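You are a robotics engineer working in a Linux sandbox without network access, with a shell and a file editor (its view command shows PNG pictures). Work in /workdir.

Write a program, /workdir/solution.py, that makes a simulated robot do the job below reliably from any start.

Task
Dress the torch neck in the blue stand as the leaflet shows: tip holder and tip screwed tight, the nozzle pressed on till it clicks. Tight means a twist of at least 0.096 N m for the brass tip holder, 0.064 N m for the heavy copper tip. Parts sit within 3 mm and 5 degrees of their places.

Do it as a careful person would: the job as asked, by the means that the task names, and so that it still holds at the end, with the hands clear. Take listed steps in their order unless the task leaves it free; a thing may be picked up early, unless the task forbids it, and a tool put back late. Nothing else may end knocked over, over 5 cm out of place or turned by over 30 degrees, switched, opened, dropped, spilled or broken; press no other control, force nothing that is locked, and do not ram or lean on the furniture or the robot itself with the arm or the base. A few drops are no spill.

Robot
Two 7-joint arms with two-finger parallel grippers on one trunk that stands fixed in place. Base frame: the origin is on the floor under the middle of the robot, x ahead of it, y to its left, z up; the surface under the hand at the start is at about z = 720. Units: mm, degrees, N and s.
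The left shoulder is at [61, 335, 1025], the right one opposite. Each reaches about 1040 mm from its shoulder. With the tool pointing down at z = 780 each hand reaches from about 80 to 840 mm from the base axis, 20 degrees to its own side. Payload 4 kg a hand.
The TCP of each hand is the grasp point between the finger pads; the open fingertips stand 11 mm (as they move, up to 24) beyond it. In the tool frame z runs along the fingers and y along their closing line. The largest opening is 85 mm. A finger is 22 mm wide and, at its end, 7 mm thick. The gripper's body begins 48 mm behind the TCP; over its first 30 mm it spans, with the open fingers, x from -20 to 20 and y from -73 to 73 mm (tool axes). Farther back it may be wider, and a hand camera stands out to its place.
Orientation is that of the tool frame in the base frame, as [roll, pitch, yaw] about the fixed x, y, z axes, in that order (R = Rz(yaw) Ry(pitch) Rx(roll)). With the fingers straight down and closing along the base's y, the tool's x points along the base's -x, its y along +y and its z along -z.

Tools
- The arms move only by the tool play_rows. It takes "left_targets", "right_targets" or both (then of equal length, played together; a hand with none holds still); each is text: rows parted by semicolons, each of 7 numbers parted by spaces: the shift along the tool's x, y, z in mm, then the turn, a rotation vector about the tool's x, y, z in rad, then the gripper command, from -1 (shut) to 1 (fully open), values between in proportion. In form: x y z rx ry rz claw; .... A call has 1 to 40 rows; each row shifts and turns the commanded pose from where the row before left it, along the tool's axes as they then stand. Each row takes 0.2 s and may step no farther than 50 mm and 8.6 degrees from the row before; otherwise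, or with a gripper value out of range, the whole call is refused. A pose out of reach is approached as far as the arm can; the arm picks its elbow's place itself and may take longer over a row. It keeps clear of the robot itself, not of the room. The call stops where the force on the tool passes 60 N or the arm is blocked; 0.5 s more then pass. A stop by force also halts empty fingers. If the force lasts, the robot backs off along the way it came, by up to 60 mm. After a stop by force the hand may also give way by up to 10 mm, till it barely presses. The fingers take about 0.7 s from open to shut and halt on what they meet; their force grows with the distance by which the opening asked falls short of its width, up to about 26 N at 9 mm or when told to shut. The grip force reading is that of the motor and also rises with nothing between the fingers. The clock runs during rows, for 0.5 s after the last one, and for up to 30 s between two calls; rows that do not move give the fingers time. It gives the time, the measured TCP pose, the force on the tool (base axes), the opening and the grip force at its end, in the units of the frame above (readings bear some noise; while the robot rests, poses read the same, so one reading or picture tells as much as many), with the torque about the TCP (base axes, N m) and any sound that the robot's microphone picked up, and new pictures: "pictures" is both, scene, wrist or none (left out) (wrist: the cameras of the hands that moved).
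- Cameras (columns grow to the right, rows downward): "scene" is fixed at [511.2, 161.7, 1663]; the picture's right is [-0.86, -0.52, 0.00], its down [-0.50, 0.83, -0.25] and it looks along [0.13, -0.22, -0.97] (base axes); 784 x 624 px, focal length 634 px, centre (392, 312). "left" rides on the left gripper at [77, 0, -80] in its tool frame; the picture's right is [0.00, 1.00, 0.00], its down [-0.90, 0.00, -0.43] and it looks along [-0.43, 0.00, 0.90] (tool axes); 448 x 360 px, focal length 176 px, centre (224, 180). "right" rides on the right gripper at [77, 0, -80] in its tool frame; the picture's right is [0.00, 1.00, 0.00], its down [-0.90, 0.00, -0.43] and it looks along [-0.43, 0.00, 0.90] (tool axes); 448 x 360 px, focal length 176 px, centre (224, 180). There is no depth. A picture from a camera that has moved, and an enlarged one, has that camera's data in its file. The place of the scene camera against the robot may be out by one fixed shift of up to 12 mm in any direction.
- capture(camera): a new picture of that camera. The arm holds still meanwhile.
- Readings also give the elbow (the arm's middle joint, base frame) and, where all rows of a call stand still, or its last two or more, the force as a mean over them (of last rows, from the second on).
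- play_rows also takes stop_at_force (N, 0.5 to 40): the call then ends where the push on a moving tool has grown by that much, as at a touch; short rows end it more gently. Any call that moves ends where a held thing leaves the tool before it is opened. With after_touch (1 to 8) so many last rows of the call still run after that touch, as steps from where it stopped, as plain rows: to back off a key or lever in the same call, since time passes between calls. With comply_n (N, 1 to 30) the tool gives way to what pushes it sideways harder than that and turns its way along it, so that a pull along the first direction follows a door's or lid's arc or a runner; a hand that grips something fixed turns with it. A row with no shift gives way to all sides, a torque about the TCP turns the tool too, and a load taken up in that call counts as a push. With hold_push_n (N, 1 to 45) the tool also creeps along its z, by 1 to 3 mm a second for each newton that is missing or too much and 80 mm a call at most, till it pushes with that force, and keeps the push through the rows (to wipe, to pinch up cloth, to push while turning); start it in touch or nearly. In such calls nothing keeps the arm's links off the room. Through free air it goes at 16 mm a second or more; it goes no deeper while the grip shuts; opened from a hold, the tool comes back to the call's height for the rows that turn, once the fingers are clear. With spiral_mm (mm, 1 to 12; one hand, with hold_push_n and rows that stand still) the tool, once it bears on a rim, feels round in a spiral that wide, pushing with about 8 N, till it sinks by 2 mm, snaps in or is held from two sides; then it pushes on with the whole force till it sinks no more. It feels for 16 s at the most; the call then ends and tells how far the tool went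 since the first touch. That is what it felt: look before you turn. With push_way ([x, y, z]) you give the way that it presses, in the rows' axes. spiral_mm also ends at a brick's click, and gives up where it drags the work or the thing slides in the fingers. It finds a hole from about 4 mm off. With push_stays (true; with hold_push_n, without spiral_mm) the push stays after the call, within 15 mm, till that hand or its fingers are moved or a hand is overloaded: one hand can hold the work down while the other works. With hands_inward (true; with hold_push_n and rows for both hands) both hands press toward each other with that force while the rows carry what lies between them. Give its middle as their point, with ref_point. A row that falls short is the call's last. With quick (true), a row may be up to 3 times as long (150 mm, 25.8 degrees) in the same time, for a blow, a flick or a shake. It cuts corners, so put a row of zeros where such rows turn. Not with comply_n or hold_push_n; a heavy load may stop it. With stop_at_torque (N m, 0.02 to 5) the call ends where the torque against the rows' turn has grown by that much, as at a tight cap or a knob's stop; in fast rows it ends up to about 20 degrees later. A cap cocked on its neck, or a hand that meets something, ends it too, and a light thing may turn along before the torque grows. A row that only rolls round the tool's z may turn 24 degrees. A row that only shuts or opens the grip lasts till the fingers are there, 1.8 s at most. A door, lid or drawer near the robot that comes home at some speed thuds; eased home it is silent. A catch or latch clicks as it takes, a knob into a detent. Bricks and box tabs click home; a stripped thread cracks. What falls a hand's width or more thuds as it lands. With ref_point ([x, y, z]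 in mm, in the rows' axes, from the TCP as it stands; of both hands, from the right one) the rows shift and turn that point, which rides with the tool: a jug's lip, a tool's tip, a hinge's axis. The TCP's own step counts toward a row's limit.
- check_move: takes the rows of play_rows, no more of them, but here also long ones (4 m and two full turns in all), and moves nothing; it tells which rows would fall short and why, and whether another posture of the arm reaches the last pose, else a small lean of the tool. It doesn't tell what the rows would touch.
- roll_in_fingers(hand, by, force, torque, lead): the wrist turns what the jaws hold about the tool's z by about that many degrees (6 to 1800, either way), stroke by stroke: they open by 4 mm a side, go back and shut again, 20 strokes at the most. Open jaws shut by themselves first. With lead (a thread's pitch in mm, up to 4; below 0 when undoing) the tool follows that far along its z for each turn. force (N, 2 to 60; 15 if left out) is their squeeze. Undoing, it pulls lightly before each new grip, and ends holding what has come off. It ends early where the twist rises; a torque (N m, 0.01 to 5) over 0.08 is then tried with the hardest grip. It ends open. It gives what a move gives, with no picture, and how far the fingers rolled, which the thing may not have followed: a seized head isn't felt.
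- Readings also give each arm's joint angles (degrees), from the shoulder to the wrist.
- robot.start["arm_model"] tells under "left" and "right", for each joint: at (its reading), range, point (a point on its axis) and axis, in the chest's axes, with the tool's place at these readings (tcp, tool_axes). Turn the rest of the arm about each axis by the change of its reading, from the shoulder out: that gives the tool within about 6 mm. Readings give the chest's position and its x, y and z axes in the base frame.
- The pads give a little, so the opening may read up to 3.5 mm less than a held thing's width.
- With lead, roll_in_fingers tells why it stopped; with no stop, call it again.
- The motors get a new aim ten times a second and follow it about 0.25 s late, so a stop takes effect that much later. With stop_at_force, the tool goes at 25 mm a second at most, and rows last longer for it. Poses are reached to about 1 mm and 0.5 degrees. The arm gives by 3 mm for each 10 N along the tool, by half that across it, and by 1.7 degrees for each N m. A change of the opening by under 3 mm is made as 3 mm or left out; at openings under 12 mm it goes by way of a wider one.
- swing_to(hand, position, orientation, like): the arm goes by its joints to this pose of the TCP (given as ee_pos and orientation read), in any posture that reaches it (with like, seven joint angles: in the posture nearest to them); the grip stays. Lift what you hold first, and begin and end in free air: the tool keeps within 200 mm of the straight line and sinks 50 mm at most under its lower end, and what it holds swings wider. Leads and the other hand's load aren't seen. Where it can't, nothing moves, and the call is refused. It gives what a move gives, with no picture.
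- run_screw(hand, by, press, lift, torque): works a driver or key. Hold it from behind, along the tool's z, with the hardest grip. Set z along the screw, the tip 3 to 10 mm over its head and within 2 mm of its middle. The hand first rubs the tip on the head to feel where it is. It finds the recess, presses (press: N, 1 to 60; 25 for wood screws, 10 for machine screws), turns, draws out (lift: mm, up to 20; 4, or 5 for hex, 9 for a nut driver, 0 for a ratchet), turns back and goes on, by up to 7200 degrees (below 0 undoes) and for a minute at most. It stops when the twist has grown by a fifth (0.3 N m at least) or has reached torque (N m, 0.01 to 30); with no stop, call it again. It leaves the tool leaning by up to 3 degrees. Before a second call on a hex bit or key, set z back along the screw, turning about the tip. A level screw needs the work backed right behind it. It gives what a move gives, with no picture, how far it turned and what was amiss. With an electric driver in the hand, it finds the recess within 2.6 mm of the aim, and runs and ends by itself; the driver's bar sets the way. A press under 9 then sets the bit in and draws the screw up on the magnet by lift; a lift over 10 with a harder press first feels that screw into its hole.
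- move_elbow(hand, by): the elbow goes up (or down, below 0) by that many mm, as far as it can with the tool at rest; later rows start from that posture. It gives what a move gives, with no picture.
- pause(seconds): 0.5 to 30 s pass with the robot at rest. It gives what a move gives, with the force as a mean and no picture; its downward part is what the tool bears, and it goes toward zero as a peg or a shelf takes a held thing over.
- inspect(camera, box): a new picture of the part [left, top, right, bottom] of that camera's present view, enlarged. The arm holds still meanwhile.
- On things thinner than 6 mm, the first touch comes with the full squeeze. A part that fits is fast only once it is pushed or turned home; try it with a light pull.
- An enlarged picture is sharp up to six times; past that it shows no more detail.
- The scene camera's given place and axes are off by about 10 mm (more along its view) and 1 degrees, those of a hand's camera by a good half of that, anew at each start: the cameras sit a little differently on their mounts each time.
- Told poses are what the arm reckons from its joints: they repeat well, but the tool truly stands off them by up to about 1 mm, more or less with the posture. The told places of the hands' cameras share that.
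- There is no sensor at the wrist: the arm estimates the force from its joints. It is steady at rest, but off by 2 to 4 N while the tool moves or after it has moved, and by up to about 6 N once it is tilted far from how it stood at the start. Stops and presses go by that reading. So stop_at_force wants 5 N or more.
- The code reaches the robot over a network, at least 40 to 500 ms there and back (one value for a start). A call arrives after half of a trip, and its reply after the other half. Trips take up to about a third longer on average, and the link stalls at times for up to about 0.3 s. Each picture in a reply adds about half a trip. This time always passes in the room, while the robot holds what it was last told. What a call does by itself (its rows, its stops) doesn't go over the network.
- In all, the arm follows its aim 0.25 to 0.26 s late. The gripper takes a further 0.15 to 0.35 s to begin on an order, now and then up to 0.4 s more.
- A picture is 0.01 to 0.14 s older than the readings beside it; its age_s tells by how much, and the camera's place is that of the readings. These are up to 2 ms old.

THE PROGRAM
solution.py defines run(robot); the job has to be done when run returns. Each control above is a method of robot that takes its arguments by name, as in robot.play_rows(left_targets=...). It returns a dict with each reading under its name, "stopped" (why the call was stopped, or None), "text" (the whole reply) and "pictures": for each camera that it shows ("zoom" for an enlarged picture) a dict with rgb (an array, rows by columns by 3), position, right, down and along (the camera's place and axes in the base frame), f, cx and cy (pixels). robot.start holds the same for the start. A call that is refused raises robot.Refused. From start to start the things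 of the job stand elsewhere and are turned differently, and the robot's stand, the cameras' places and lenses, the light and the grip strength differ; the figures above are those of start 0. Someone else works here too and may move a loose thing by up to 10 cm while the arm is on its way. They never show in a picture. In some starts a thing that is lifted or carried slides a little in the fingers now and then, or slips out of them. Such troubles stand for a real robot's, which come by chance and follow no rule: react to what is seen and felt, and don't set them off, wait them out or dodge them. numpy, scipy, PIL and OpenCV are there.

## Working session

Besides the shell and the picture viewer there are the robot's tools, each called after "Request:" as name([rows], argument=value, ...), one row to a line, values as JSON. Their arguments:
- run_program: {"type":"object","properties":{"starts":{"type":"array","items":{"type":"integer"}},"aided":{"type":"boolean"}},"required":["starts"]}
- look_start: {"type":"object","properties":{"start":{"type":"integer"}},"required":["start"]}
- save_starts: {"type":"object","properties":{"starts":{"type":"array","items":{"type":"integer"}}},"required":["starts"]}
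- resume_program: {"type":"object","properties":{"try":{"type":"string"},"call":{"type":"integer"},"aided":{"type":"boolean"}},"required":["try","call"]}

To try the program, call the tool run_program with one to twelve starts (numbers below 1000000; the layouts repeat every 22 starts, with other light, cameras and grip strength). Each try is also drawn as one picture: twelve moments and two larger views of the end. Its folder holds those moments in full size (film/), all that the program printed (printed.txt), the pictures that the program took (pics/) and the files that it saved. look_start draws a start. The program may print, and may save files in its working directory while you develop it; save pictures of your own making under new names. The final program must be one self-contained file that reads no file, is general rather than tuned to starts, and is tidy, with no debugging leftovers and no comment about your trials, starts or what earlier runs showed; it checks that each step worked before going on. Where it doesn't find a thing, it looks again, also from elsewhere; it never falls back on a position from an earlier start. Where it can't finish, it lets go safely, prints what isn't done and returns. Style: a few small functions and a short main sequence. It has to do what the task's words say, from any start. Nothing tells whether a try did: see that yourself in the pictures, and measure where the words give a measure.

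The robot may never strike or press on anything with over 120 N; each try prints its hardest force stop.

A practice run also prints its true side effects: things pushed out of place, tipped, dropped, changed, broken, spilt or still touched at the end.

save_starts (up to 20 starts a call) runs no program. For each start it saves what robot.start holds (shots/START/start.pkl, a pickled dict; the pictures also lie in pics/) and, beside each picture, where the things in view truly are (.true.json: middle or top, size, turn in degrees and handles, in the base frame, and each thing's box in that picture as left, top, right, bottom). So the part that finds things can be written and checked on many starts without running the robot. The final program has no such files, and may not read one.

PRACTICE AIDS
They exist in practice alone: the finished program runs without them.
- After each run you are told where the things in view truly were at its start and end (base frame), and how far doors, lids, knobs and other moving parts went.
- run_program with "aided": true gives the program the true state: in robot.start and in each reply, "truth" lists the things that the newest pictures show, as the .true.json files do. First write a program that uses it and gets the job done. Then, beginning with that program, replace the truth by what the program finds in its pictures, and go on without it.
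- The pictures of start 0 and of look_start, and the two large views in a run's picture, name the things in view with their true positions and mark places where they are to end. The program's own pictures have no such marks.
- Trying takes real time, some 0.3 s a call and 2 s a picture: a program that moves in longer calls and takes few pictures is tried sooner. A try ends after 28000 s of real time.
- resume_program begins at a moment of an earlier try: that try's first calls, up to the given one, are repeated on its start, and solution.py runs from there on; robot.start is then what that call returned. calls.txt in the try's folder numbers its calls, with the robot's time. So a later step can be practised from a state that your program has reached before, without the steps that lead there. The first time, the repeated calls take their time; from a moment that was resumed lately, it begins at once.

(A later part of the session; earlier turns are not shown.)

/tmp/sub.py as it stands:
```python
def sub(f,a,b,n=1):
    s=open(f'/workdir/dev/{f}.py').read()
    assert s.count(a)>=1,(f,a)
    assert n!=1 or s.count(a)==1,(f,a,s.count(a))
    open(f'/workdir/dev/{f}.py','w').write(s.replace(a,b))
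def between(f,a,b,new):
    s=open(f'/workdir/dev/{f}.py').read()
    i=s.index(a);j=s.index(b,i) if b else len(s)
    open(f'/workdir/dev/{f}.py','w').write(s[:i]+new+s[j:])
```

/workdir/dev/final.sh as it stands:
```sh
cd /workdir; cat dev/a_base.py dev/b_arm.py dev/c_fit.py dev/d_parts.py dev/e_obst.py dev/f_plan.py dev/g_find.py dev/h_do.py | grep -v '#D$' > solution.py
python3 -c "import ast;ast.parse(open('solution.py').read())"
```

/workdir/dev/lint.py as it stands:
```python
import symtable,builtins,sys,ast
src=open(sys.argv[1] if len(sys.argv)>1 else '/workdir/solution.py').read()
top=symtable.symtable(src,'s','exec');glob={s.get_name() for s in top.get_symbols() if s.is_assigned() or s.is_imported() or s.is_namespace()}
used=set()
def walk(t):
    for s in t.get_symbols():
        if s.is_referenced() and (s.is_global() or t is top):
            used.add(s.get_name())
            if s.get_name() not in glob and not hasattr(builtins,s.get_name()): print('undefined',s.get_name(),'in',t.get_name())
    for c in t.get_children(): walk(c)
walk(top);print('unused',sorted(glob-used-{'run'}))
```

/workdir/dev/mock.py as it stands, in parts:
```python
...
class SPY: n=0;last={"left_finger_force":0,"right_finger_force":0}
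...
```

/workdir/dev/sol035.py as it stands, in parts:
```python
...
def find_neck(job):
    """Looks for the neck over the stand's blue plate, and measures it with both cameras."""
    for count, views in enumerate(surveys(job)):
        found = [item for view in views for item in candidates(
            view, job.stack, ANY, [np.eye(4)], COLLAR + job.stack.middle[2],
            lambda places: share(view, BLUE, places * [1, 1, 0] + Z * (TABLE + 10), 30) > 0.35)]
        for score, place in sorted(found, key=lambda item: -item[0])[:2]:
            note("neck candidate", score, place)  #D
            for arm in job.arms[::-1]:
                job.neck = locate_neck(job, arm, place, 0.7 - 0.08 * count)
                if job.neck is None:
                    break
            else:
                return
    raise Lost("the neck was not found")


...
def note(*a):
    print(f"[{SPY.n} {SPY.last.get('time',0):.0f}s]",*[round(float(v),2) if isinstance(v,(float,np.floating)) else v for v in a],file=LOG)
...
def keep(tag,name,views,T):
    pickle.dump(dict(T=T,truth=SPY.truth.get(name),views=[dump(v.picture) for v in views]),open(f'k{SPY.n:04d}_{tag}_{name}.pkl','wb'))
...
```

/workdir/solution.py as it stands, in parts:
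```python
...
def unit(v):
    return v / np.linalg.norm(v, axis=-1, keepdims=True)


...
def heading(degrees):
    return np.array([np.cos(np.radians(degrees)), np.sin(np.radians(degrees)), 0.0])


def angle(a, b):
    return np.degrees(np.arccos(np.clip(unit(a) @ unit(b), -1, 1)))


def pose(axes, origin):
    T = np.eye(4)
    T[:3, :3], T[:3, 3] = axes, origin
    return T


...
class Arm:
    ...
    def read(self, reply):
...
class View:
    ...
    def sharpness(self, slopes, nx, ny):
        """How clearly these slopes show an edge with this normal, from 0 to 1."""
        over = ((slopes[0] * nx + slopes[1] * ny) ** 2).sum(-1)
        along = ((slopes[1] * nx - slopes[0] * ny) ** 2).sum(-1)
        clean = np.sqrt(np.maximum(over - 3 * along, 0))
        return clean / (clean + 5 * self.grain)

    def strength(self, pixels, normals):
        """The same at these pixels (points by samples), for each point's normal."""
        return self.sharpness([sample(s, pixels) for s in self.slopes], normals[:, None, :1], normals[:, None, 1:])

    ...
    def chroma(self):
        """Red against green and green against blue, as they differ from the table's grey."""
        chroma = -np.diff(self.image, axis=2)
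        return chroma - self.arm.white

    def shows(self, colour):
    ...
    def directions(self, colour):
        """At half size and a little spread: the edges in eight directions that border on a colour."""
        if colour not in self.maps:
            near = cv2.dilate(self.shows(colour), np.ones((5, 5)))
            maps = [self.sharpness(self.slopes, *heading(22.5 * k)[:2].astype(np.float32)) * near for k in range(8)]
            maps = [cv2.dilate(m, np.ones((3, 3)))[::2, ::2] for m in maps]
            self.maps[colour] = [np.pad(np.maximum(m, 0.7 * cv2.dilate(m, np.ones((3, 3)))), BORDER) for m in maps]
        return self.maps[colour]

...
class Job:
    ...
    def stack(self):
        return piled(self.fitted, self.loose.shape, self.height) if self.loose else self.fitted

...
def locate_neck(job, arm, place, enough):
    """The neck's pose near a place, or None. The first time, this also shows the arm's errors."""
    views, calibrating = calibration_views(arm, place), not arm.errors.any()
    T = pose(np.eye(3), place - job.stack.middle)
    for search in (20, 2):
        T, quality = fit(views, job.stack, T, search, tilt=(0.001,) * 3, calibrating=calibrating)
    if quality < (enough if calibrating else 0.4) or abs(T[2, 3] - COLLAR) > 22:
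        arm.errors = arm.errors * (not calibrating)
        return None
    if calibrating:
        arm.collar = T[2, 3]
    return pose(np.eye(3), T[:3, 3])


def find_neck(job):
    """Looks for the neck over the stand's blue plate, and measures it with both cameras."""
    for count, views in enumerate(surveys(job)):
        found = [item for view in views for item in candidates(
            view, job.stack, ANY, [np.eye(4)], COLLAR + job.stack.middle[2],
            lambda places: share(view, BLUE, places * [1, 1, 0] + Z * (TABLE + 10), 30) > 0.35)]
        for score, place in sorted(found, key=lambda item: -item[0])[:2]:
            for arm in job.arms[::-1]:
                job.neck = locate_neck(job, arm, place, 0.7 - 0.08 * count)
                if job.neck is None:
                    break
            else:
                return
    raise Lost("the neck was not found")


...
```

```bash
cd /workdir; python3 - <<'EOF'
exec(open('/tmp/sub.py').read())
sub('a_base','''def angle(a, b):
    return np.degrees(np.arccos(np.clip(unit(a) @ unit(b), -1, 1)))


''','''def angle(a, b): return np.degrees(np.arccos(np.clip(unit(a) @ unit(b), -1, 1)))  #D
''')
sub('g_find','''    T = pose(np.eye(3), place - job.stack.middle)
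    for search in (20, 2):''','''    if len(views) < 3:
        return None
    T = pose(np.eye(3), place - job.stack.middle)
    for search in (20, 2):''')
sub('g_find','for score, place in sorted(found, key=lambda item: -item[0])[:2]:','for _, place in sorted(found, key=lambda item: -item[0])[:2]:')
sub('g_find','note("neck candidate", score, place)','note("neck candidate", place)')
EOF
sh dev/final.sh; python3 dev/lint.py; python3 - <<'EOF'
import ast,re
src=open('/workdir/solution.py').read();t=ast.parse(src)
for f in ast.walk(t):
    if isinstance(f,ast.FunctionDef):
        st={n.id for n in ast.walk(f) if isinstance(n,ast.Name) and isinstance(n.ctx,ast.Store)}|{a.arg for a in f.args.args}
        ld={n.id for n in ast.walk(f) if isinstance(n,ast.Name) and isinstance(n.ctx,ast.Load)}
        if st-ld-{'_','self'}: print(f.name,st-ld-{'_','self'})
A=[n for n in ast.walk(t) if isinstance(n,ast.Attribute)]
print({n.attr for n in A if isinstance(n.ctx,ast.Store)}-{n.attr for n in A if isinstance(n.ctx,ast.Load)})
M={f.name for c in ast.walk(t) if isinstance(c,ast.ClassDef) for f in c.body if isinstance(f,ast.FunctionDef)}
print(M-{n.attr for n in A})
print(sorted(((f.end_lineno-f.lineno+1,f.name) for f in ast.walk(t) if isinstance(f,ast.FunctionDef)),reverse=True)[:8])
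print(re.findall(r'\n\n\n\n.*',src))
EOF
```

```text
unused []
set()
{'__init__'}
[(31, 'pick_up'), (30, 'fit'), (29, 'edges'), (25, 'find_part'), (22, 'measure_neck'), (22, '__init__'), (20, 'fetch'), (19, 'stroke')]
[]
```

```bash
cd /workdir; cp solution.py /tmp/before.py; python3 - <<'EOF'
exec(open('/tmp/sub.py').read())
sub('c_fit','''        over = ((slopes[0] * nx + slopes[1] * ny) ** 2).sum(-1)
        along = ((slopes[1] * nx - slopes[0] * ny) ** 2).sum(-1)
        clean = np.sqrt(np.maximum(over - 3 * along, 0))
''','''        xx, xy, yy = (np.einsum("...c,...c", slopes[i], slopes[j]) for i, j in ((0, 0), (0, 1), (1, 1)))
        across = xx * nx ** 2 + xy * (2 * nx * ny) + yy * ny ** 2
        clean = np.sqrt(np.maximum(across - 3 * (xx + yy - across), 0))
''')
sub('c_fit','normals[:, None, :1], normals[:, None, 1:])','normals[:, :1], normals[:, 1:])')
sub('c_fit','''        chroma = -np.diff(self.image, axis=2)
        return chroma - self.arm.white
''','''        return self.image[..., :2] - self.image[..., 1:] - np.float32(self.arm.white)
''')
EOF
sh dev/final.sh; cat >> /tmp/mem.py <<'EOF'
print([(round(float(s),4),p.round(1).tolist()) for s,p in places[:3]],T[:3].round(3).tolist(),q,tree.n)
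EOF
python3 /tmp/mem.py; sed 's#/workdir/solution.py#/tmp/before.py#' /tmp/mem.py > /tmp/mem0.py; python3 /tmp/mem0.py | tail -1
```

```text
import 83 peak 83 cpu 0.5 wall 0.0
(1080, 1792, 3)
loaded 116 peak 116 cpu 0.5 wall 0.1
spring 121 peak 335 cpu 9.6 wall 9.3
holder 121 peak 335 cpu 10.8 wall 10.6
[448 360]
views 182 peak 335 cpu 10.9 wall 10.6
identify 0.88 212 peak 335 cpu 16.3 wall 16.1
obstacles 243 peak 335 cpu 19.8 wall 19.5
end 154 peak 335 cpu 19.8 wall 19.5
[(0.714, [578.2, 261.9, 730.0])] [[0.331, -0.306, -0.893, 593.513], [-0.803, 0.405, -0.437, 267.875], [0.495, 0.862, -0.111, 741.689]] 0.8820858520867286 253
[(0.714, [578.2, 261.9, 730.0])] [[0.331, -0.306, -0.893, 593.513], [-0.803, 0.405, -0.437, 267.875], [0.495, 0.862, -0.111, 741.689]] 0.8820858586895516 253
```

```bash
cd /workdir; python3 - <<'EOF'
exec(open('/tmp/sub.py').read())
sub('c_fit','maps = [self.sharpness(self.slopes, *heading(22.5 * k)[:2].astype(np.float32)) * near for k in range(8)]','maps = (self.sharpness(self.slopes, *heading(22.5 * k)[:2].astype(np.float32)) * near for k in range(8))')
sub('c_fit','maps = [cv2.dilate(m, np.ones((3, 3)))[::2, ::2] for m in maps]','maps = (cv2.dilate(m, np.ones((3, 3)))[::2, ::2] for m in maps)')
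EOF
sh dev/final.sh; python3 dev/lint.py; python3 /tmp/mem.py; timeout 400 python3 dev/mock.py 2 2>&1 | tail -3; sh dev/final.sh; grep -c "note(\|keep(\|SPY\|#D" solution.py; cp solution.py dev/final1.py
(while true; do echo $(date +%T) $(ps -eo rss,args | grep robot_link | grep -v grep | awk '{s+=$1;n++} END {print n+0, int(s/1024)}') $(free -m | awk '/Mem/{print $7}'); sleep 10; done > /tmp/mem.log 2>&1 &)
```

```text
unused []
import 83 peak 83 cpu 0.5 wall 0.0
(1080, 1792, 3)
loaded 116 peak 116 cpu 0.6 wall 0.1
spring 164 peak 310 cpu 9.2 wall 8.8
holder 141 peak 310 cpu 10.3 wall 10.0
[448 360]
views 182 peak 310 cpu 10.3 wall 10.0
identify 0.88 212 peak 310 cpu 15.6 wall 15.4
obstacles 243 peak 310 cpu 18.9 wall 18.7
end 199 peak 310 cpu 19.0 wall 18.7
[(0.714, [578.2, 261.9, 730.0])] [[0.331, -0.306, -0.893, 593.513], [-0.803, 0.405, -0.437, 267.875], [0.495, 0.862, -0.111, 741.689]] 0.8820858520867286 253
   nozzle
    grasp [('right', 0.62, True, 0, 90)]
calls 396 time 791
0
```

Request:
run_program(starts=[42,43,44,45,46,47,48,49], aided=false)

```text
start 42: the program ran to its end; ended at 1894 s after 1232 calls; force stops 0; side effects: none; picture: runs/037_start42/film.png
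truly, at the start (base frame, mm): blue torch neck stand middle [676.0, -126.0, 774.0], turned 50.0 degrees; red neck insulator middle [732.0, 87.0, 726.0], turned -19.0 degrees; steel nozzle spring middle [606.0, 64.0, 725.0], turned -35.0 degrees; white gas diffuser middle [811.0, -250.0, 729.0], turned -6.0 degrees; brass tip holder middle [566.0, 164.0, 728.0], turned 179.0 degrees; heavy copper tip middle [583.0, -387.0, 726.0], turned -118.0 degrees; conical nozzle middle [780.0, -367.0, 745.0], turned 75.0 degrees; small spares board middle [758.0, -323.0, 734.0], turned -95.0 degrees; blue work t-shirt middle [733.0, -542.0, 768.0], its own corners (two of the hem, then the upper outer ends) [[724.0, -448.0, 728.0], [752.0, -552.0, 726.0], [604.0, -461.0, 736.0], [792.0, -473.0, 725.0]], the middle of its top edge [700.0, -652.0, 729.0], 12% lying open; grey laundry tray middle [710.0, -550.0, 750.0], turned 180.0 degrees
truly, at the end (base frame, mm): blue torch neck stand middle [676.0, -126.0, 774.0], turned 50.0 degrees; red neck insulator middle [695.0, -103.0, 804.0], turned 21.0 degrees; steel nozzle spring middle [695.0, -103.0, 815.0], turned -160.0 degrees; white gas diffuser middle [696.0, -103.0, 841.0], turned 10.0 degrees; brass tip holder middle [696.0, -103.0, 835.0], turned 144.0 degrees; heavy copper tip middle [696.0, -103.0, 861.0], turned 180.0 degrees; conical nozzle middle [780.0, -367.0, 745.0], turned 75.0 degrees; folded blue t-shirt middle [726.0, 418.0, 749.0], turned -89.0 degrees; folded blue t-shirt middle [732.0, 422.0, 729.0], turned -91.0 degrees; blue work t-shirt middle [733.0, -542.0, 768.0], its own corners (two of the hem, then the upper outer ends) [[724.0, -448.0, 728.0], [752.0, -552.0, 726.0], [604.0, -461.0, 736.0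], [792.0, -473.0, 725.0]], the middle of its top edge [700.0, -652.0, 729.0], 12% lying open; grey laundry tray middle [710.0, -550.0, 750.0], turned 180.0 degrees; small spares board middle [758.0, -323.0, 734.0], turned -95.0 degrees; small parts board middle [748.0, 180.0, 729.0], turned -88.0 degrees
Trying again with the nozzle: the left arm met something
Trying again with the nozzle: the left arm met something
Trying again with the nozzle: the left arm met something
Trying again with the nozzle: the left arm met something
Trying again with the nozzle: the left arm met something
Trying again with the nozzle: the left arm met something
Trying again with the nozzle: the left arm met something
Trying again with the nozzle: the left arm met something
Trying again with the nozzle: the left arm met something
Not done: nozzle, as the nozzle could not be fitted.

start 43: the program ran to its end; ended at 1530 s after 936 calls; force stops 0; side effects: none; picture: runs/037_start43/film.png
truly, at the start (base frame, mm): blue torch neck stand middle [668.0, -116.0, 774.0], turned -34.0 degrees; red neck insulator middle [742.0, 164.0, 738.0], turned 165.0 degrees; steel nozzle spring middle [649.0, 221.0, 725.0], turned 127.0 degrees; white gas diffuser middle [567.0, -404.0, 728.0], turned 98.0 degrees; brass tip holder middle [593.0, 50.0, 728.0], turned -1.0 degrees; heavy copper tip middle [782.0, -344.0, 738.0], turned 153.0 degrees; conical nozzle middle [589.0, -265.0, 733.0], turned 154.0 degrees; small parts board middle [668.0, 133.0, 729.0], turned -93.0 degrees; small spares board middle [703.0, -332.0, 734.0], turned -95.0 degrees; folded blue t-shirt middle [676.0, 418.0, 749.0], turned -89.0 degrees; folded blue t-shirt middle [682.0, 422.0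, 729.0], turned -91.0 degrees; blue work t-shirt middle [683.0, -542.0, 768.0], its own corners (two of the hem, then the upper outer ends) [[674.0, -448.0, 728.0], [702.0, -552.0, 726.0], [554.0, -461.0, 736.0], [742.0, -473.0, 725.0]], the middle of its top edge [650.0, -652.0, 729.0], 12% lying open; grey laundry tray middle [660.0, -550.0, 750.0], turned 180.0 degrees
truly, at the end (base frame, mm): blue torch neck stand middle [668.0, -116.0, 774.0], turned -34.0 degrees; red neck insulator middle [693.0, -132.0, 804.0], turned 133.0 degrees; steel nozzle spring middle [693.0, -132.0, 815.0], turned -162.0 degrees; brass tip holder middle [693.0, -132.0, 835.0], turned 143.0 degrees; heavy copper tip middle [693.0, -132.0, 861.0], turned 147.0 degrees; conical nozzle middle [694.0, -133.0, 840.0], turned -123.0 degrees; folded blue t-shirt middle [676.0, 418.0, 749.0], turned -89.0 degrees; folded blue t-shirt middle [682.0, 422.0, 729.0], turned -91.0 degrees; blue work t-shirt middle [683.0, -542.0, 768.0], its own corners (two of the hem, then the upper outer ends) [[674.0, -448.0, 728.0], [702.0, -552.0, 726.0], [554.0, -461.0, 736.0], [742.0, -473.0, 725.0]], the middle of its top edge [650.0, -652.0, 729.0], 12% lying open; grey laundry tray middle [660.0, -550.0, 750.0], turned 180.0 degrees; small spares board middle [703.0, -332.0, 734.0], turned -95.0 degrees; small parts board middle [668.0, 133.0, 729.0], turned -93.0 degrees
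Trying again with the insulator: the fingers missed the insulator

start 44: the program ran to its end; ended at 1982 s after 1083 calls; force stops 0; side effects: none; picture: runs/037_start44/film.png
truly, at the start (base frame, mm): blue torch neck stand middle [615.0, -71.0, 774.0], turned 36.0 degrees; red neck insulator middle [572.0, 68.0, 726.0], turned -129.0 degrees; steel nozzle spring middle [660.0, 49.0, 725.0], turned -152.0 degrees; white gas diffuser middle [590.0, -386.0, 728.0], turned 157.0 degrees; brass tip holder middle [650.0, 135.0, 740.0], turned -5.0 degrees; heavy copper tip middle [519.0, -343.0, 726.0], turned -24.0 degrees; conical nozzle middle [667.0, -236.0, 745.0], turned -145.0 degrees; small spares board middle [665.0, -284.0, 734.0], turned -83.0 degrees; blue work t-shirt middle [682.0, -542.0, 768.0], its own corners (two of the hem, then the upper outer ends) [[674.0, -448.0, 728.0], [701.0, -553.0, 726.0], [553.0, -462.0, 736.0], [742.0, -473.0, 725.0]], the middle of its top edge [650.0, -653.0, 729.0], 12% lying open; grey laundry tray middle [660.0, -550.0, 750.0], turned 180.0 degrees; small parts board middle [680.0, 155.0, 729.0], turned -86.0 degrees; folded blue t-shirt middle [677.0, 417.0, 749.0], turned -89.0 degrees; folded blue t-shirt middle [682.0, 422.0, 729.0], turned -91.0 degrees
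truly, at the end (base frame, mm): blue torch neck stand middle [615.0, -71.0, 774.0], turned 36.0 degrees; red neck insulator middle [639.0, -53.0, 804.0], turned -126.0 degrees; steel nozzle spring middle [639.0, -53.0, 815.0], turned -160.0 degrees; brass tip holder middle [639.0, -53.0, 835.0], turned 146.0 degrees; heavy copper tip middle [639.0, -53.0, 861.0], turned -138.0 degrees; conical nozzle middle [639.0, -53.0, 841.0], turned -170.0 degrees; folded blue t-shirt middle [677.0, 417.0, 749.0], turned -89.0 degrees; folded blue t-shirt middle [682.0, 422.0, 729.0], turned -91.0 degrees; blue work t-shirt middle [682.0, -542.0, 768.0], its own corners (two of the hem, then the upper outer ends) [[674.0, -448.0, 728.0], [701.0, -553.0, 726.0], [553.0, -462.0, 736.0], [742.0, -473.0, 725.0]], the middle of its top edge [650.0, -653.0, 729.0], 12% lying open; small spares board middle [665.0, -284.0, 734.0], turned -83.0 degrees; grey laundry tray middle [660.0, -550.0, 750.0], turned 180.0 degrees; small parts board middle [680.0, 155.0, 729.0], turned -86.0 degrees
Trying again with the spring: the part slipped out of the fingers
Trying again with the nozzle: the part slipped out of the fingers

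start 45: the program ran to its end; ended at 1496 s after 861 calls; force stops 0; side effects: none; picture: runs/037_start45/film.png
truly, at the start (base frame, mm): blue torch neck stand middle [653.0, -103.0, 774.0], turned -126.0 degrees; red neck insulator middle [684.0, 152.0, 738.0], turned -39.0 degrees; steel nozzle spring middle [708.0, 87.0, 725.0], turned -33.0 degrees; white gas diffuser middle [583.0, -247.0, 728.0], turned 70.0 degrees; brass tip holder middle [824.0, 168.0, 728.0], turned 86.0 degrees; heavy copper tip middle [760.0, -337.0, 738.0], turned 165.0 degrees; conical nozzle middle [726.0, -375.0, 739.0], turned -35.0 degrees; small parts board middle [687.0, 168.0, 729.0], turned -89.0 degrees; small spares board middle [712.0, -299.0, 734.0], turned -92.0 degrees; blue work t-shirt middle [732.0, -542.0, 768.0], its own corners (two of the hem, then the upper outer ends) [[724.0, -448.0, 728.0], [751.0, -553.0, 726.0], [603.0, -462.0, 736.0], [792.0, -473.0, 725.0]], the middle of its top edge [700.0, -653.0, 729.0], 12% lying open; grey laundry tray middle [710.0, -550.0, 750.0], turned 180.0 degrees; folded blue t-shirt middle [727.0, 417.0, 749.0], turned -89.0 degrees; folded blue t-shirt middle [732.0, 422.0, 729.0], turned -91.0 degrees
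truly, at the end (base frame, mm): blue torch neck stand middle [653.0, -103.0, 774.0], turned -126.0 degrees; red neck insulator middle [635.0, -128.0, 804.0], turned -23.0 degrees; steel nozzle spring middle [635.0, -127.0, 815.0], turned 35.0 degrees; white gas diffuser middle [636.0, -128.0, 841.0], turned 24.0 degrees; brass tip holder middle [636.0, -128.0, 835.0], turned 137.0 degrees; heavy copper tip middle [636.0, -128.0, 861.0], turned -140.0 degrees; conical nozzle middle [636.0, -127.0, 840.0], turned -179.0 degrees; folded blue t-shirt middle [727.0, 417.0, 749.0], turned -89.0 degrees; folded blue t-shirt middle [732.0, 422.0, 729.0], turned -91.0 degrees; small spares board middle [712.0, -299.0, 734.0], turned -92.0 degrees; blue work t-shirt middle [732.0, -542.0, 768.0], its own corners (two of the hem, then the upper outer ends) [[724.0, -448.0, 728.0], [751.0, -553.0, 726.0], [603.0, -462.0, 736.0], [792.0, -473.0, 725.0]], the middle of its top edge [700.0, -653.0, 729.0], 12% lying open; grey laundry tray middle [710.0, -550.0, 750.0], turned 180.0 degrees; small parts board middle [687.0, 168.0, 729.0], turned -89.0 degrees

start 46: the program ran to its end; ended at 1652 s after 892 calls; force stops 0; side effects: none; picture: runs/037_start46/film.png
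truly, at the start (base frame, mm): blue torch neck stand middle [720.0, 80.0, 774.0], turned -117.0 degrees; red neck insulator middle [724.0, 287.0, 738.0], turned 58.0 degrees; steel nozzle spring middle [599.0, 316.0, 737.0], turned -28.0 degrees; white gas diffuser middle [827.0, -74.0, 728.0], turned -9.0 degrees; brass tip holder middle [580.0, 261.0, 740.0], turned -154.0 degrees; heavy copper tip middle [581.0, -110.0, 726.0], turned 32.0 degrees; conical nozzle middle [611.0, -37.0, 733.0], turned 71.0 degrees; small parts board middle [661.0, 263.0, 729.0], turned -105.0 degrees; small spares board middle [705.0, -115.0, 734.0], turned -90.0 degrees; blue work t-shirt middle [732.0, -342.0, 768.0], its own corners (two of the hem, then the upper outer ends) [[724.0, -248.0, 728.0], [751.0, -353.0, 726.0], [603.0, -262.0, 736.0], [792.0, -273.0, 725.0]], the middle of its top edge [700.0, -453.0, 729.0], 12% lying open; grey laundry tray middle [710.0, -350.0, 750.0], turned 180.0 degrees; folded blue t-shirt middle [727.0, 617.0, 749.0], turned -89.0 degrees; folded blue t-shirt middle [732.0, 622.0, 729.0], turned -91.0 degrees
truly, at the end (base frame, mm): blue torch neck stand middle [720.0, 80.0, 774.0], turned -117.0 degrees; red neck insulator middle [706.0, 53.0, 804.0], turned 79.0 degrees; steel nozzle spring middle [706.0, 53.0, 815.0], turned 139.0 degrees; white gas diffuser middle [707.0, 53.0, 841.0], turned 30.0 degrees; brass tip holder middle [706.0, 53.0, 835.0], turned 157.0 degrees; heavy copper tip middle [706.0, 53.0, 861.0], turned -148.0 degrees; conical nozzle middle [706.0, 53.0, 840.0], turned -164.0 degrees; blue work t-shirt middle [732.0, -342.0, 768.0], its own corners (two of the hem, then the upper outer ends) [[724.0,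 -248.0, 728.0], [751.0, -353.0, 726.0], [603.0, -262.0, 736.0], [792.0, -273.0, 725.0]], the middle of its top edge [700.0, -453.0, 729.0], 12% lying open; small parts board middle [661.0, 263.0, 729.0], turned -105.0 degrees; grey laundry tray middle [710.0, -350.0, 750.0], turned 180.0 degrees; folded blue t-shirt middle [727.0, 617.0, 749.0], turned -89.0 degrees; folded blue t-shirt middle [732.0, 622.0, 729.0], turned -91.0 degrees

start 47: the program ran to its end; ended at 1502 s after 901 calls; force stops 0; side effects: none; picture: runs/037_start47/film.png
truly, at the start (base frame, mm): blue torch neck stand middle [603.0, 42.0, 774.0], turned -5.0 degrees; red neck insulator middle [521.0, 324.0, 726.0], turned -92.0 degrees; steel nozzle spring middle [735.0, 202.0, 725.0], turned 92.0 degrees; white gas diffuser middle [588.0, -72.0, 728.0], turned 38.0 degrees; brass tip holder middle [627.0, 283.0, 740.0], turned -19.0 degrees; heavy copper tip middle [788.0, -227.0, 726.0], turned -34.0 degrees; conical nozzle middle [648.0, -167.0, 745.0], turned -104.0 degrees; small parts board middle [712.0, 296.0, 729.0], turned -94.0 degrees; folded blue t-shirt middle [676.0, 568.0, 749.0], turned -89.0 degrees; folded blue t-shirt middle [682.0, 572.0, 729.0], turned -91.0 degrees; small spares board middle [675.0, -196.0, 734.0], turned -89.0 degrees
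truly, at the end (base frame, mm): blue torch neck stand middle [603.0, 43.0, 774.0], turned -5.0 degrees; red neck insulator middle [633.0, 40.0, 804.0], turned 17.0 degrees; steel nozzle spring middle [633.0, 39.0, 815.0], turned 87.0 degrees; white gas diffuser middle [633.0, 39.0, 841.0], turned -54.0 degrees; brass tip holder middle [633.0, 40.0, 835.0], turned 123.0 degrees; heavy copper tip middle [633.0, 40.0, 861.0], turned 180.0 degrees; conical nozzle middle [633.0, 39.0, 840.0], turned -160.0 degrees; blue work t-shirt middle [683.0, -392.0, 768.0], its own corners (two of the hem, then the upper outer ends) [[674.0, -298.0, 728.0], [702.0, -402.0, 726.0], [554.0, -311.0, 736.0], [742.0, -323.0, 725.0]], the middle of its top edge [650.0, -502.0, 729.0], 12% lying open; grey laundry tray middle [660.0, -400.0, 750.0], turned 180.0 degrees; folded blue t-shirt middle [676.0, 568.0, 749.0], turned -89.0 degrees; small parts board middle [712.0, 296.0, 729.0], turned -94.0 degrees; folded blue t-shirt middle [682.0, 572.0, 729.0], turned -91.0 degrees; small spares board middle [675.0, -196.0, 734.0], turned -89.0 degrees

start 48: the program ran to its end; ended at 1484 s after 824 calls; force stops 0; side effects: none; picture: runs/037_start48/film.png
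truly, at the start (base frame, mm): blue torch neck stand middle [657.0, 13.0, 774.0], turned -129.0 degrees; red neck insulator middle [739.0, 318.0, 726.0], turned -58.0 degrees; steel nozzle spring middle [767.0, 142.0, 725.0], turned 60.0 degrees; white gas diffuser middle [585.0, -264.0, 729.0], turned 7.0 degrees; brass tip holder middle [783.0, 222.0, 728.0], turned -125.0 degrees; heavy copper tip middle [581.0, -166.0, 738.0], turned -80.0 degrees; conical nozzle middle [700.0, -289.0, 733.0], turned 142.0 degrees; small parts board middle [655.0, 235.0, 729.0], turned -90.0 degrees; folded blue t-shirt middle [677.0, 517.0, 749.0], turned -89.0 degrees; small spares board middle [643.0, -182.0, 734.0], turned -81.0 degrees; folded blue t-shirt middle [682.0, 522.0, 729.0], turned -91.0 degrees; blue work t-shirt middle [682.0, -442.0, 768.0], its own corners (two of the hem, then the upper outer ends) [[674.0, -348.0, 728.0], [701.0, -453.0, 726.0], [553.0, -362.0, 736.0], [742.0, -373.0, 725.0]], the middle of its top edge [650.0, -553.0, 729.0], 12% lying open; grey laundry tray middle [660.0, -450.0, 750.0], turned 180.0 degrees
truly, at the end (base frame, mm): blue torch neck stand middle [657.0, 13.0, 774.0], turned -129.0 degrees; red neck insulator middle [638.0, -11.0, 804.0], turned -27.0 degrees; steel nozzle spring middle [639.0, -11.0, 815.0], turned 32.0 degrees; brass tip holder middle [639.0, -11.0, 835.0], turned 149.0 degrees; heavy copper tip middle [639.0, -11.0, 861.0], turned -140.0 degrees; conical nozzle middle [639.0, -11.0, 840.0], turned 127.0 degrees; blue work t-shirt middle [682.0, -442.0, 768.0], its own corners (two of the hem, then the upper outer ends) [[674.0, -348.0, 728.0], [701.0, -453.0, 726.0], [553.0, -362.0, 736.0],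 [742.0, -373.0, 725.0]], the middle of its top edge [650.0, -553.0, 729.0], 12% lying open; grey laundry tray middle [660.0, -450.0, 750.0], turned 180.0 degrees; folded blue t-shirt middle [677.0, 517.0, 749.0], turned -89.0 degrees; folded blue t-shirt middle [682.0, 522.0, 729.0], turned -91.0 degrees; small parts board middle [655.0, 235.0, 729.0], turned -90.0 degrees; small spares board middle [642.0, -183.0, 734.0], turned -81.0 degrees

start 49: the program ran to its end; ended at 1629 s after 1010 calls; force stops 0; side effects: none; picture: runs/037_start49/film.png
truly, at the start (base frame, mm): blue torch neck stand middle [719.0, 120.0, 774.0], turned 50.0 degrees; red neck insulator middle [864.0, 449.0, 726.0], turned 35.0 degrees; steel nozzle spring middle [608.0, 247.0, 725.0], turned -86.0 degrees; white gas diffuser middle [814.0, -198.0, 728.0], turned 102.0 degrees; brass tip holder middle [567.0, 362.0, 728.0], turned -121.0 degrees; heavy copper tip middle [657.0, -25.0, 726.0], turned 167.0 degrees; conical nozzle middle [698.0, -182.0, 745.0], turned 76.0 degrees; small parts board middle [728.0, 367.0, 729.0], turned -95.0 degrees; small spares board middle [686.0, -139.0, 734.0], turned -96.0 degrees; blue work t-shirt middle [732.0, -342.0, 768.0], its own corners (two of the hem, then the upper outer ends) [[724.0, -248.0, 728.0], [751.0, -353.0, 726.0], [603.0, -262.0, 736.0], [792.0, -273.0, 725.0]], the middle of its top edge [700.0, -453.0, 729.0], 12% lying open; folded blue t-shirt middle [727.0, 617.0, 749.0], turned -89.0 degrees; grey laundry tray middle [710.0, -350.0, 750.0], turned 180.0 degrees; folded blue t-shirt middle [732.0, 622.0, 729.0], turned -91.0 degrees
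truly, at the end (base frame, mm): blue torch neck stand middle [719.0, 120.0, 774.0], turned 50.0 degrees; red neck insulator middle [738.0, 143.0, 804.0], turned -44.0 degrees; steel nozzle spring middle [738.0, 143.0, 815.0], turned 91.0 degrees; white gas diffuser middle [738.0, 143.0, 841.0], turned -177.0 degrees; brass tip holder middle [738.0, 143.0, 835.0], turned 164.0 degrees; heavy copper tip middle [738.0, 143.0, 861.0], turned -162.0 degrees; conical nozzle middle [738.0, 143.0, 840.0], turned -144.0 degrees; blue work t-shirt middle [732.0, -342.0, 768.0], its own corners (two of the hem, then the upper outer ends) [[724.0, -248.0, 728.0], [751.0, -353.0, 726.0], [603.0, -262.0, 736.0], [792.0, -273.0, 725.0]], the middle of its top edge [700.0, -453.0, 729.0], 12% lying open; grey laundry tray middle [710.0, -350.0, 750.0], turned 180.0 degrees; small parts board middle [728.0, 367.0, 729.0], turned -95.0 degrees; folded blue t-shirt middle [726.0, 619.0, 749.0], turned -88.0 degrees; folded blue t-shirt middle [732.0, 622.0, 729.0], turned -91.0 degrees; small spares board middle [686.0, -139.0, 734.0], turned -96.0 degrees
Trying again with the insulator: the fingers missed the insulator
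```

```bash
cd /workdir; sort -k3 -n /tmp/mem.log | tail -2; ls runs/037_start42 runs/037_start42/film; tail -n 300 runs/037_start42/calls.txt | awk '{k=$4" "$5" "$6" "$7" "$8" "$9" "$10" "$11" "$12; if (k!=p) print; p=k}' | cut -c1-160 | head -120
```

```text
22:06:02 24 2385 1580
22:04:41 24 2415 1534
runs/037_start42:
calls.txt
film
film.png
pics
printed.txt
solution.py

runs/037_start42/film:
00_0s.png
01_53s.png
02_106s.png
03_156s.png
04_260s.png
05_424s.png
06_654s.png
07_861s.png
08_1065s.png
09_1245s.png
10_1546s.png
11_1894s.png
933 1493.0 s play_rows
934 1494.1 s pause
935 1494.2 s inspect
936 1495.3 s pause
937 1495.4 s inspect
938 1497.6 s play_rows
939 1498.7 s pause
940 1498.8 s inspect
941 1500.0 s pause
942 1500.0 s inspect
943 1507.6 s swing_to
944 1508.7 s pause
945 1508.8 s inspect
946 1509.9 s pause
947 1510.0 s inspect
948 1511.5 s play_rows
949 1512.5 s pause
950 1512.6 s inspect
951 1513.8 s pause
952 1513.8 s inspect
953 1514.8 s play_rows
955 1547.5 s swing_to
958 1552.4 s pause
959 1552.5 s inspect
960 1553.6 s pause
961 1553.7 s inspect
962 1555.2 s play_rows
963 1556.2 s pause
964 1556.3 s inspect
965 1557.5 s pause
966 1557.6 s inspect
967 1559.0 s play_rows
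968 1560.1 s pause
969 1560.2 s inspect
970 1561.3 s pause
971 1561.4 s inspect
972 1562.9 s play_rows
973 1564.0 s pause
974 1564.0 s inspect
975 1565.2 s pause
976 1565.3 s inspect
977 1566.7 s play_rows
978 1567.8 s pause
979 1567.9 s inspect
980 1569.0 s pause
981 1569.1 s inspect
982 1575.5 s swing_to
983 1576.6 s pause
984 1576.7 s inspect
985 1577.8 s pause
986 1577.9 s inspect
987 1579.3 s play_rows
988 1580.4 s pause
989 1580.5 s inspect
990 1581.7 s pause
991 1581.7 s inspect
992 1583.2 s play_rows
993 1584.3 s pause
994 1584.3 s inspect
995 1585.5 s pause
996 1585.6 s inspect
997 1587.0 s play_rows
998 1588.1 s pause
999 1588.2 s inspect
1000 1589.3 s pause
1001 1589.4 s inspect
1002 1590.9 s play_rows
1003 1592.0 s pause
1004 1592.0 s inspect
1005 1593.2 s pause
1006 1593.3 s inspect
1007 1600.5 s swing_to
1010 1604.9 s pause
1011 1605.0 s inspect
1012 1606.1 s pause
1013 1606.2 s inspect
1014 1608.4 s play_rows
1015 1609.5 s pause
1016 1609.6 s inspect
1017 1610.7 s pause
1018 1610.8 s inspect
1019 1612.3 s play_rows
1020 1613.3 s pause
1021 1613.4 s inspect
1022 1614.6 s pause
1023 1614.7 s inspect
1024 1616.9 s play_rows
1025 1617.9 s pause
1026 1618.0 s inspect
1027 1619.2 s pause
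1028 1619.3 s inspect
1029 1621.5 s play_rows
1030 1622.5 s pause
1031 1622.6 s inspect
1032 1623.8 s pause
1033 1623.9 s inspect
1034 1631.0 s swing_to
1035 1632.1 s pause
1036 1632.2 s inspect
1037 1633.3 s pause
1038 1633.4 s inspect
1039 1634.8 s play_rows
1040 1635.9 s pause
1041 1636.0 s inspect
1042 1637.2 s pause
1043 1637.2 s inspect
1044 1638.3 s play_rows
1047 1672.7 s swing_to
1050 1677.8 s pause
1051 1677.8 s inspect
1052 1679.0 s pause
1053 1679.1 s inspect
1054 1680.5 s play_rows
1055 1681.6 s pause
1056 1681.7 s inspect
1057 1682.8 s pause
1058 1682.9 s inspect
1059 1684.4 s play_rows
1060 1685.5 s pause
1061 1685.5 s inspect
```

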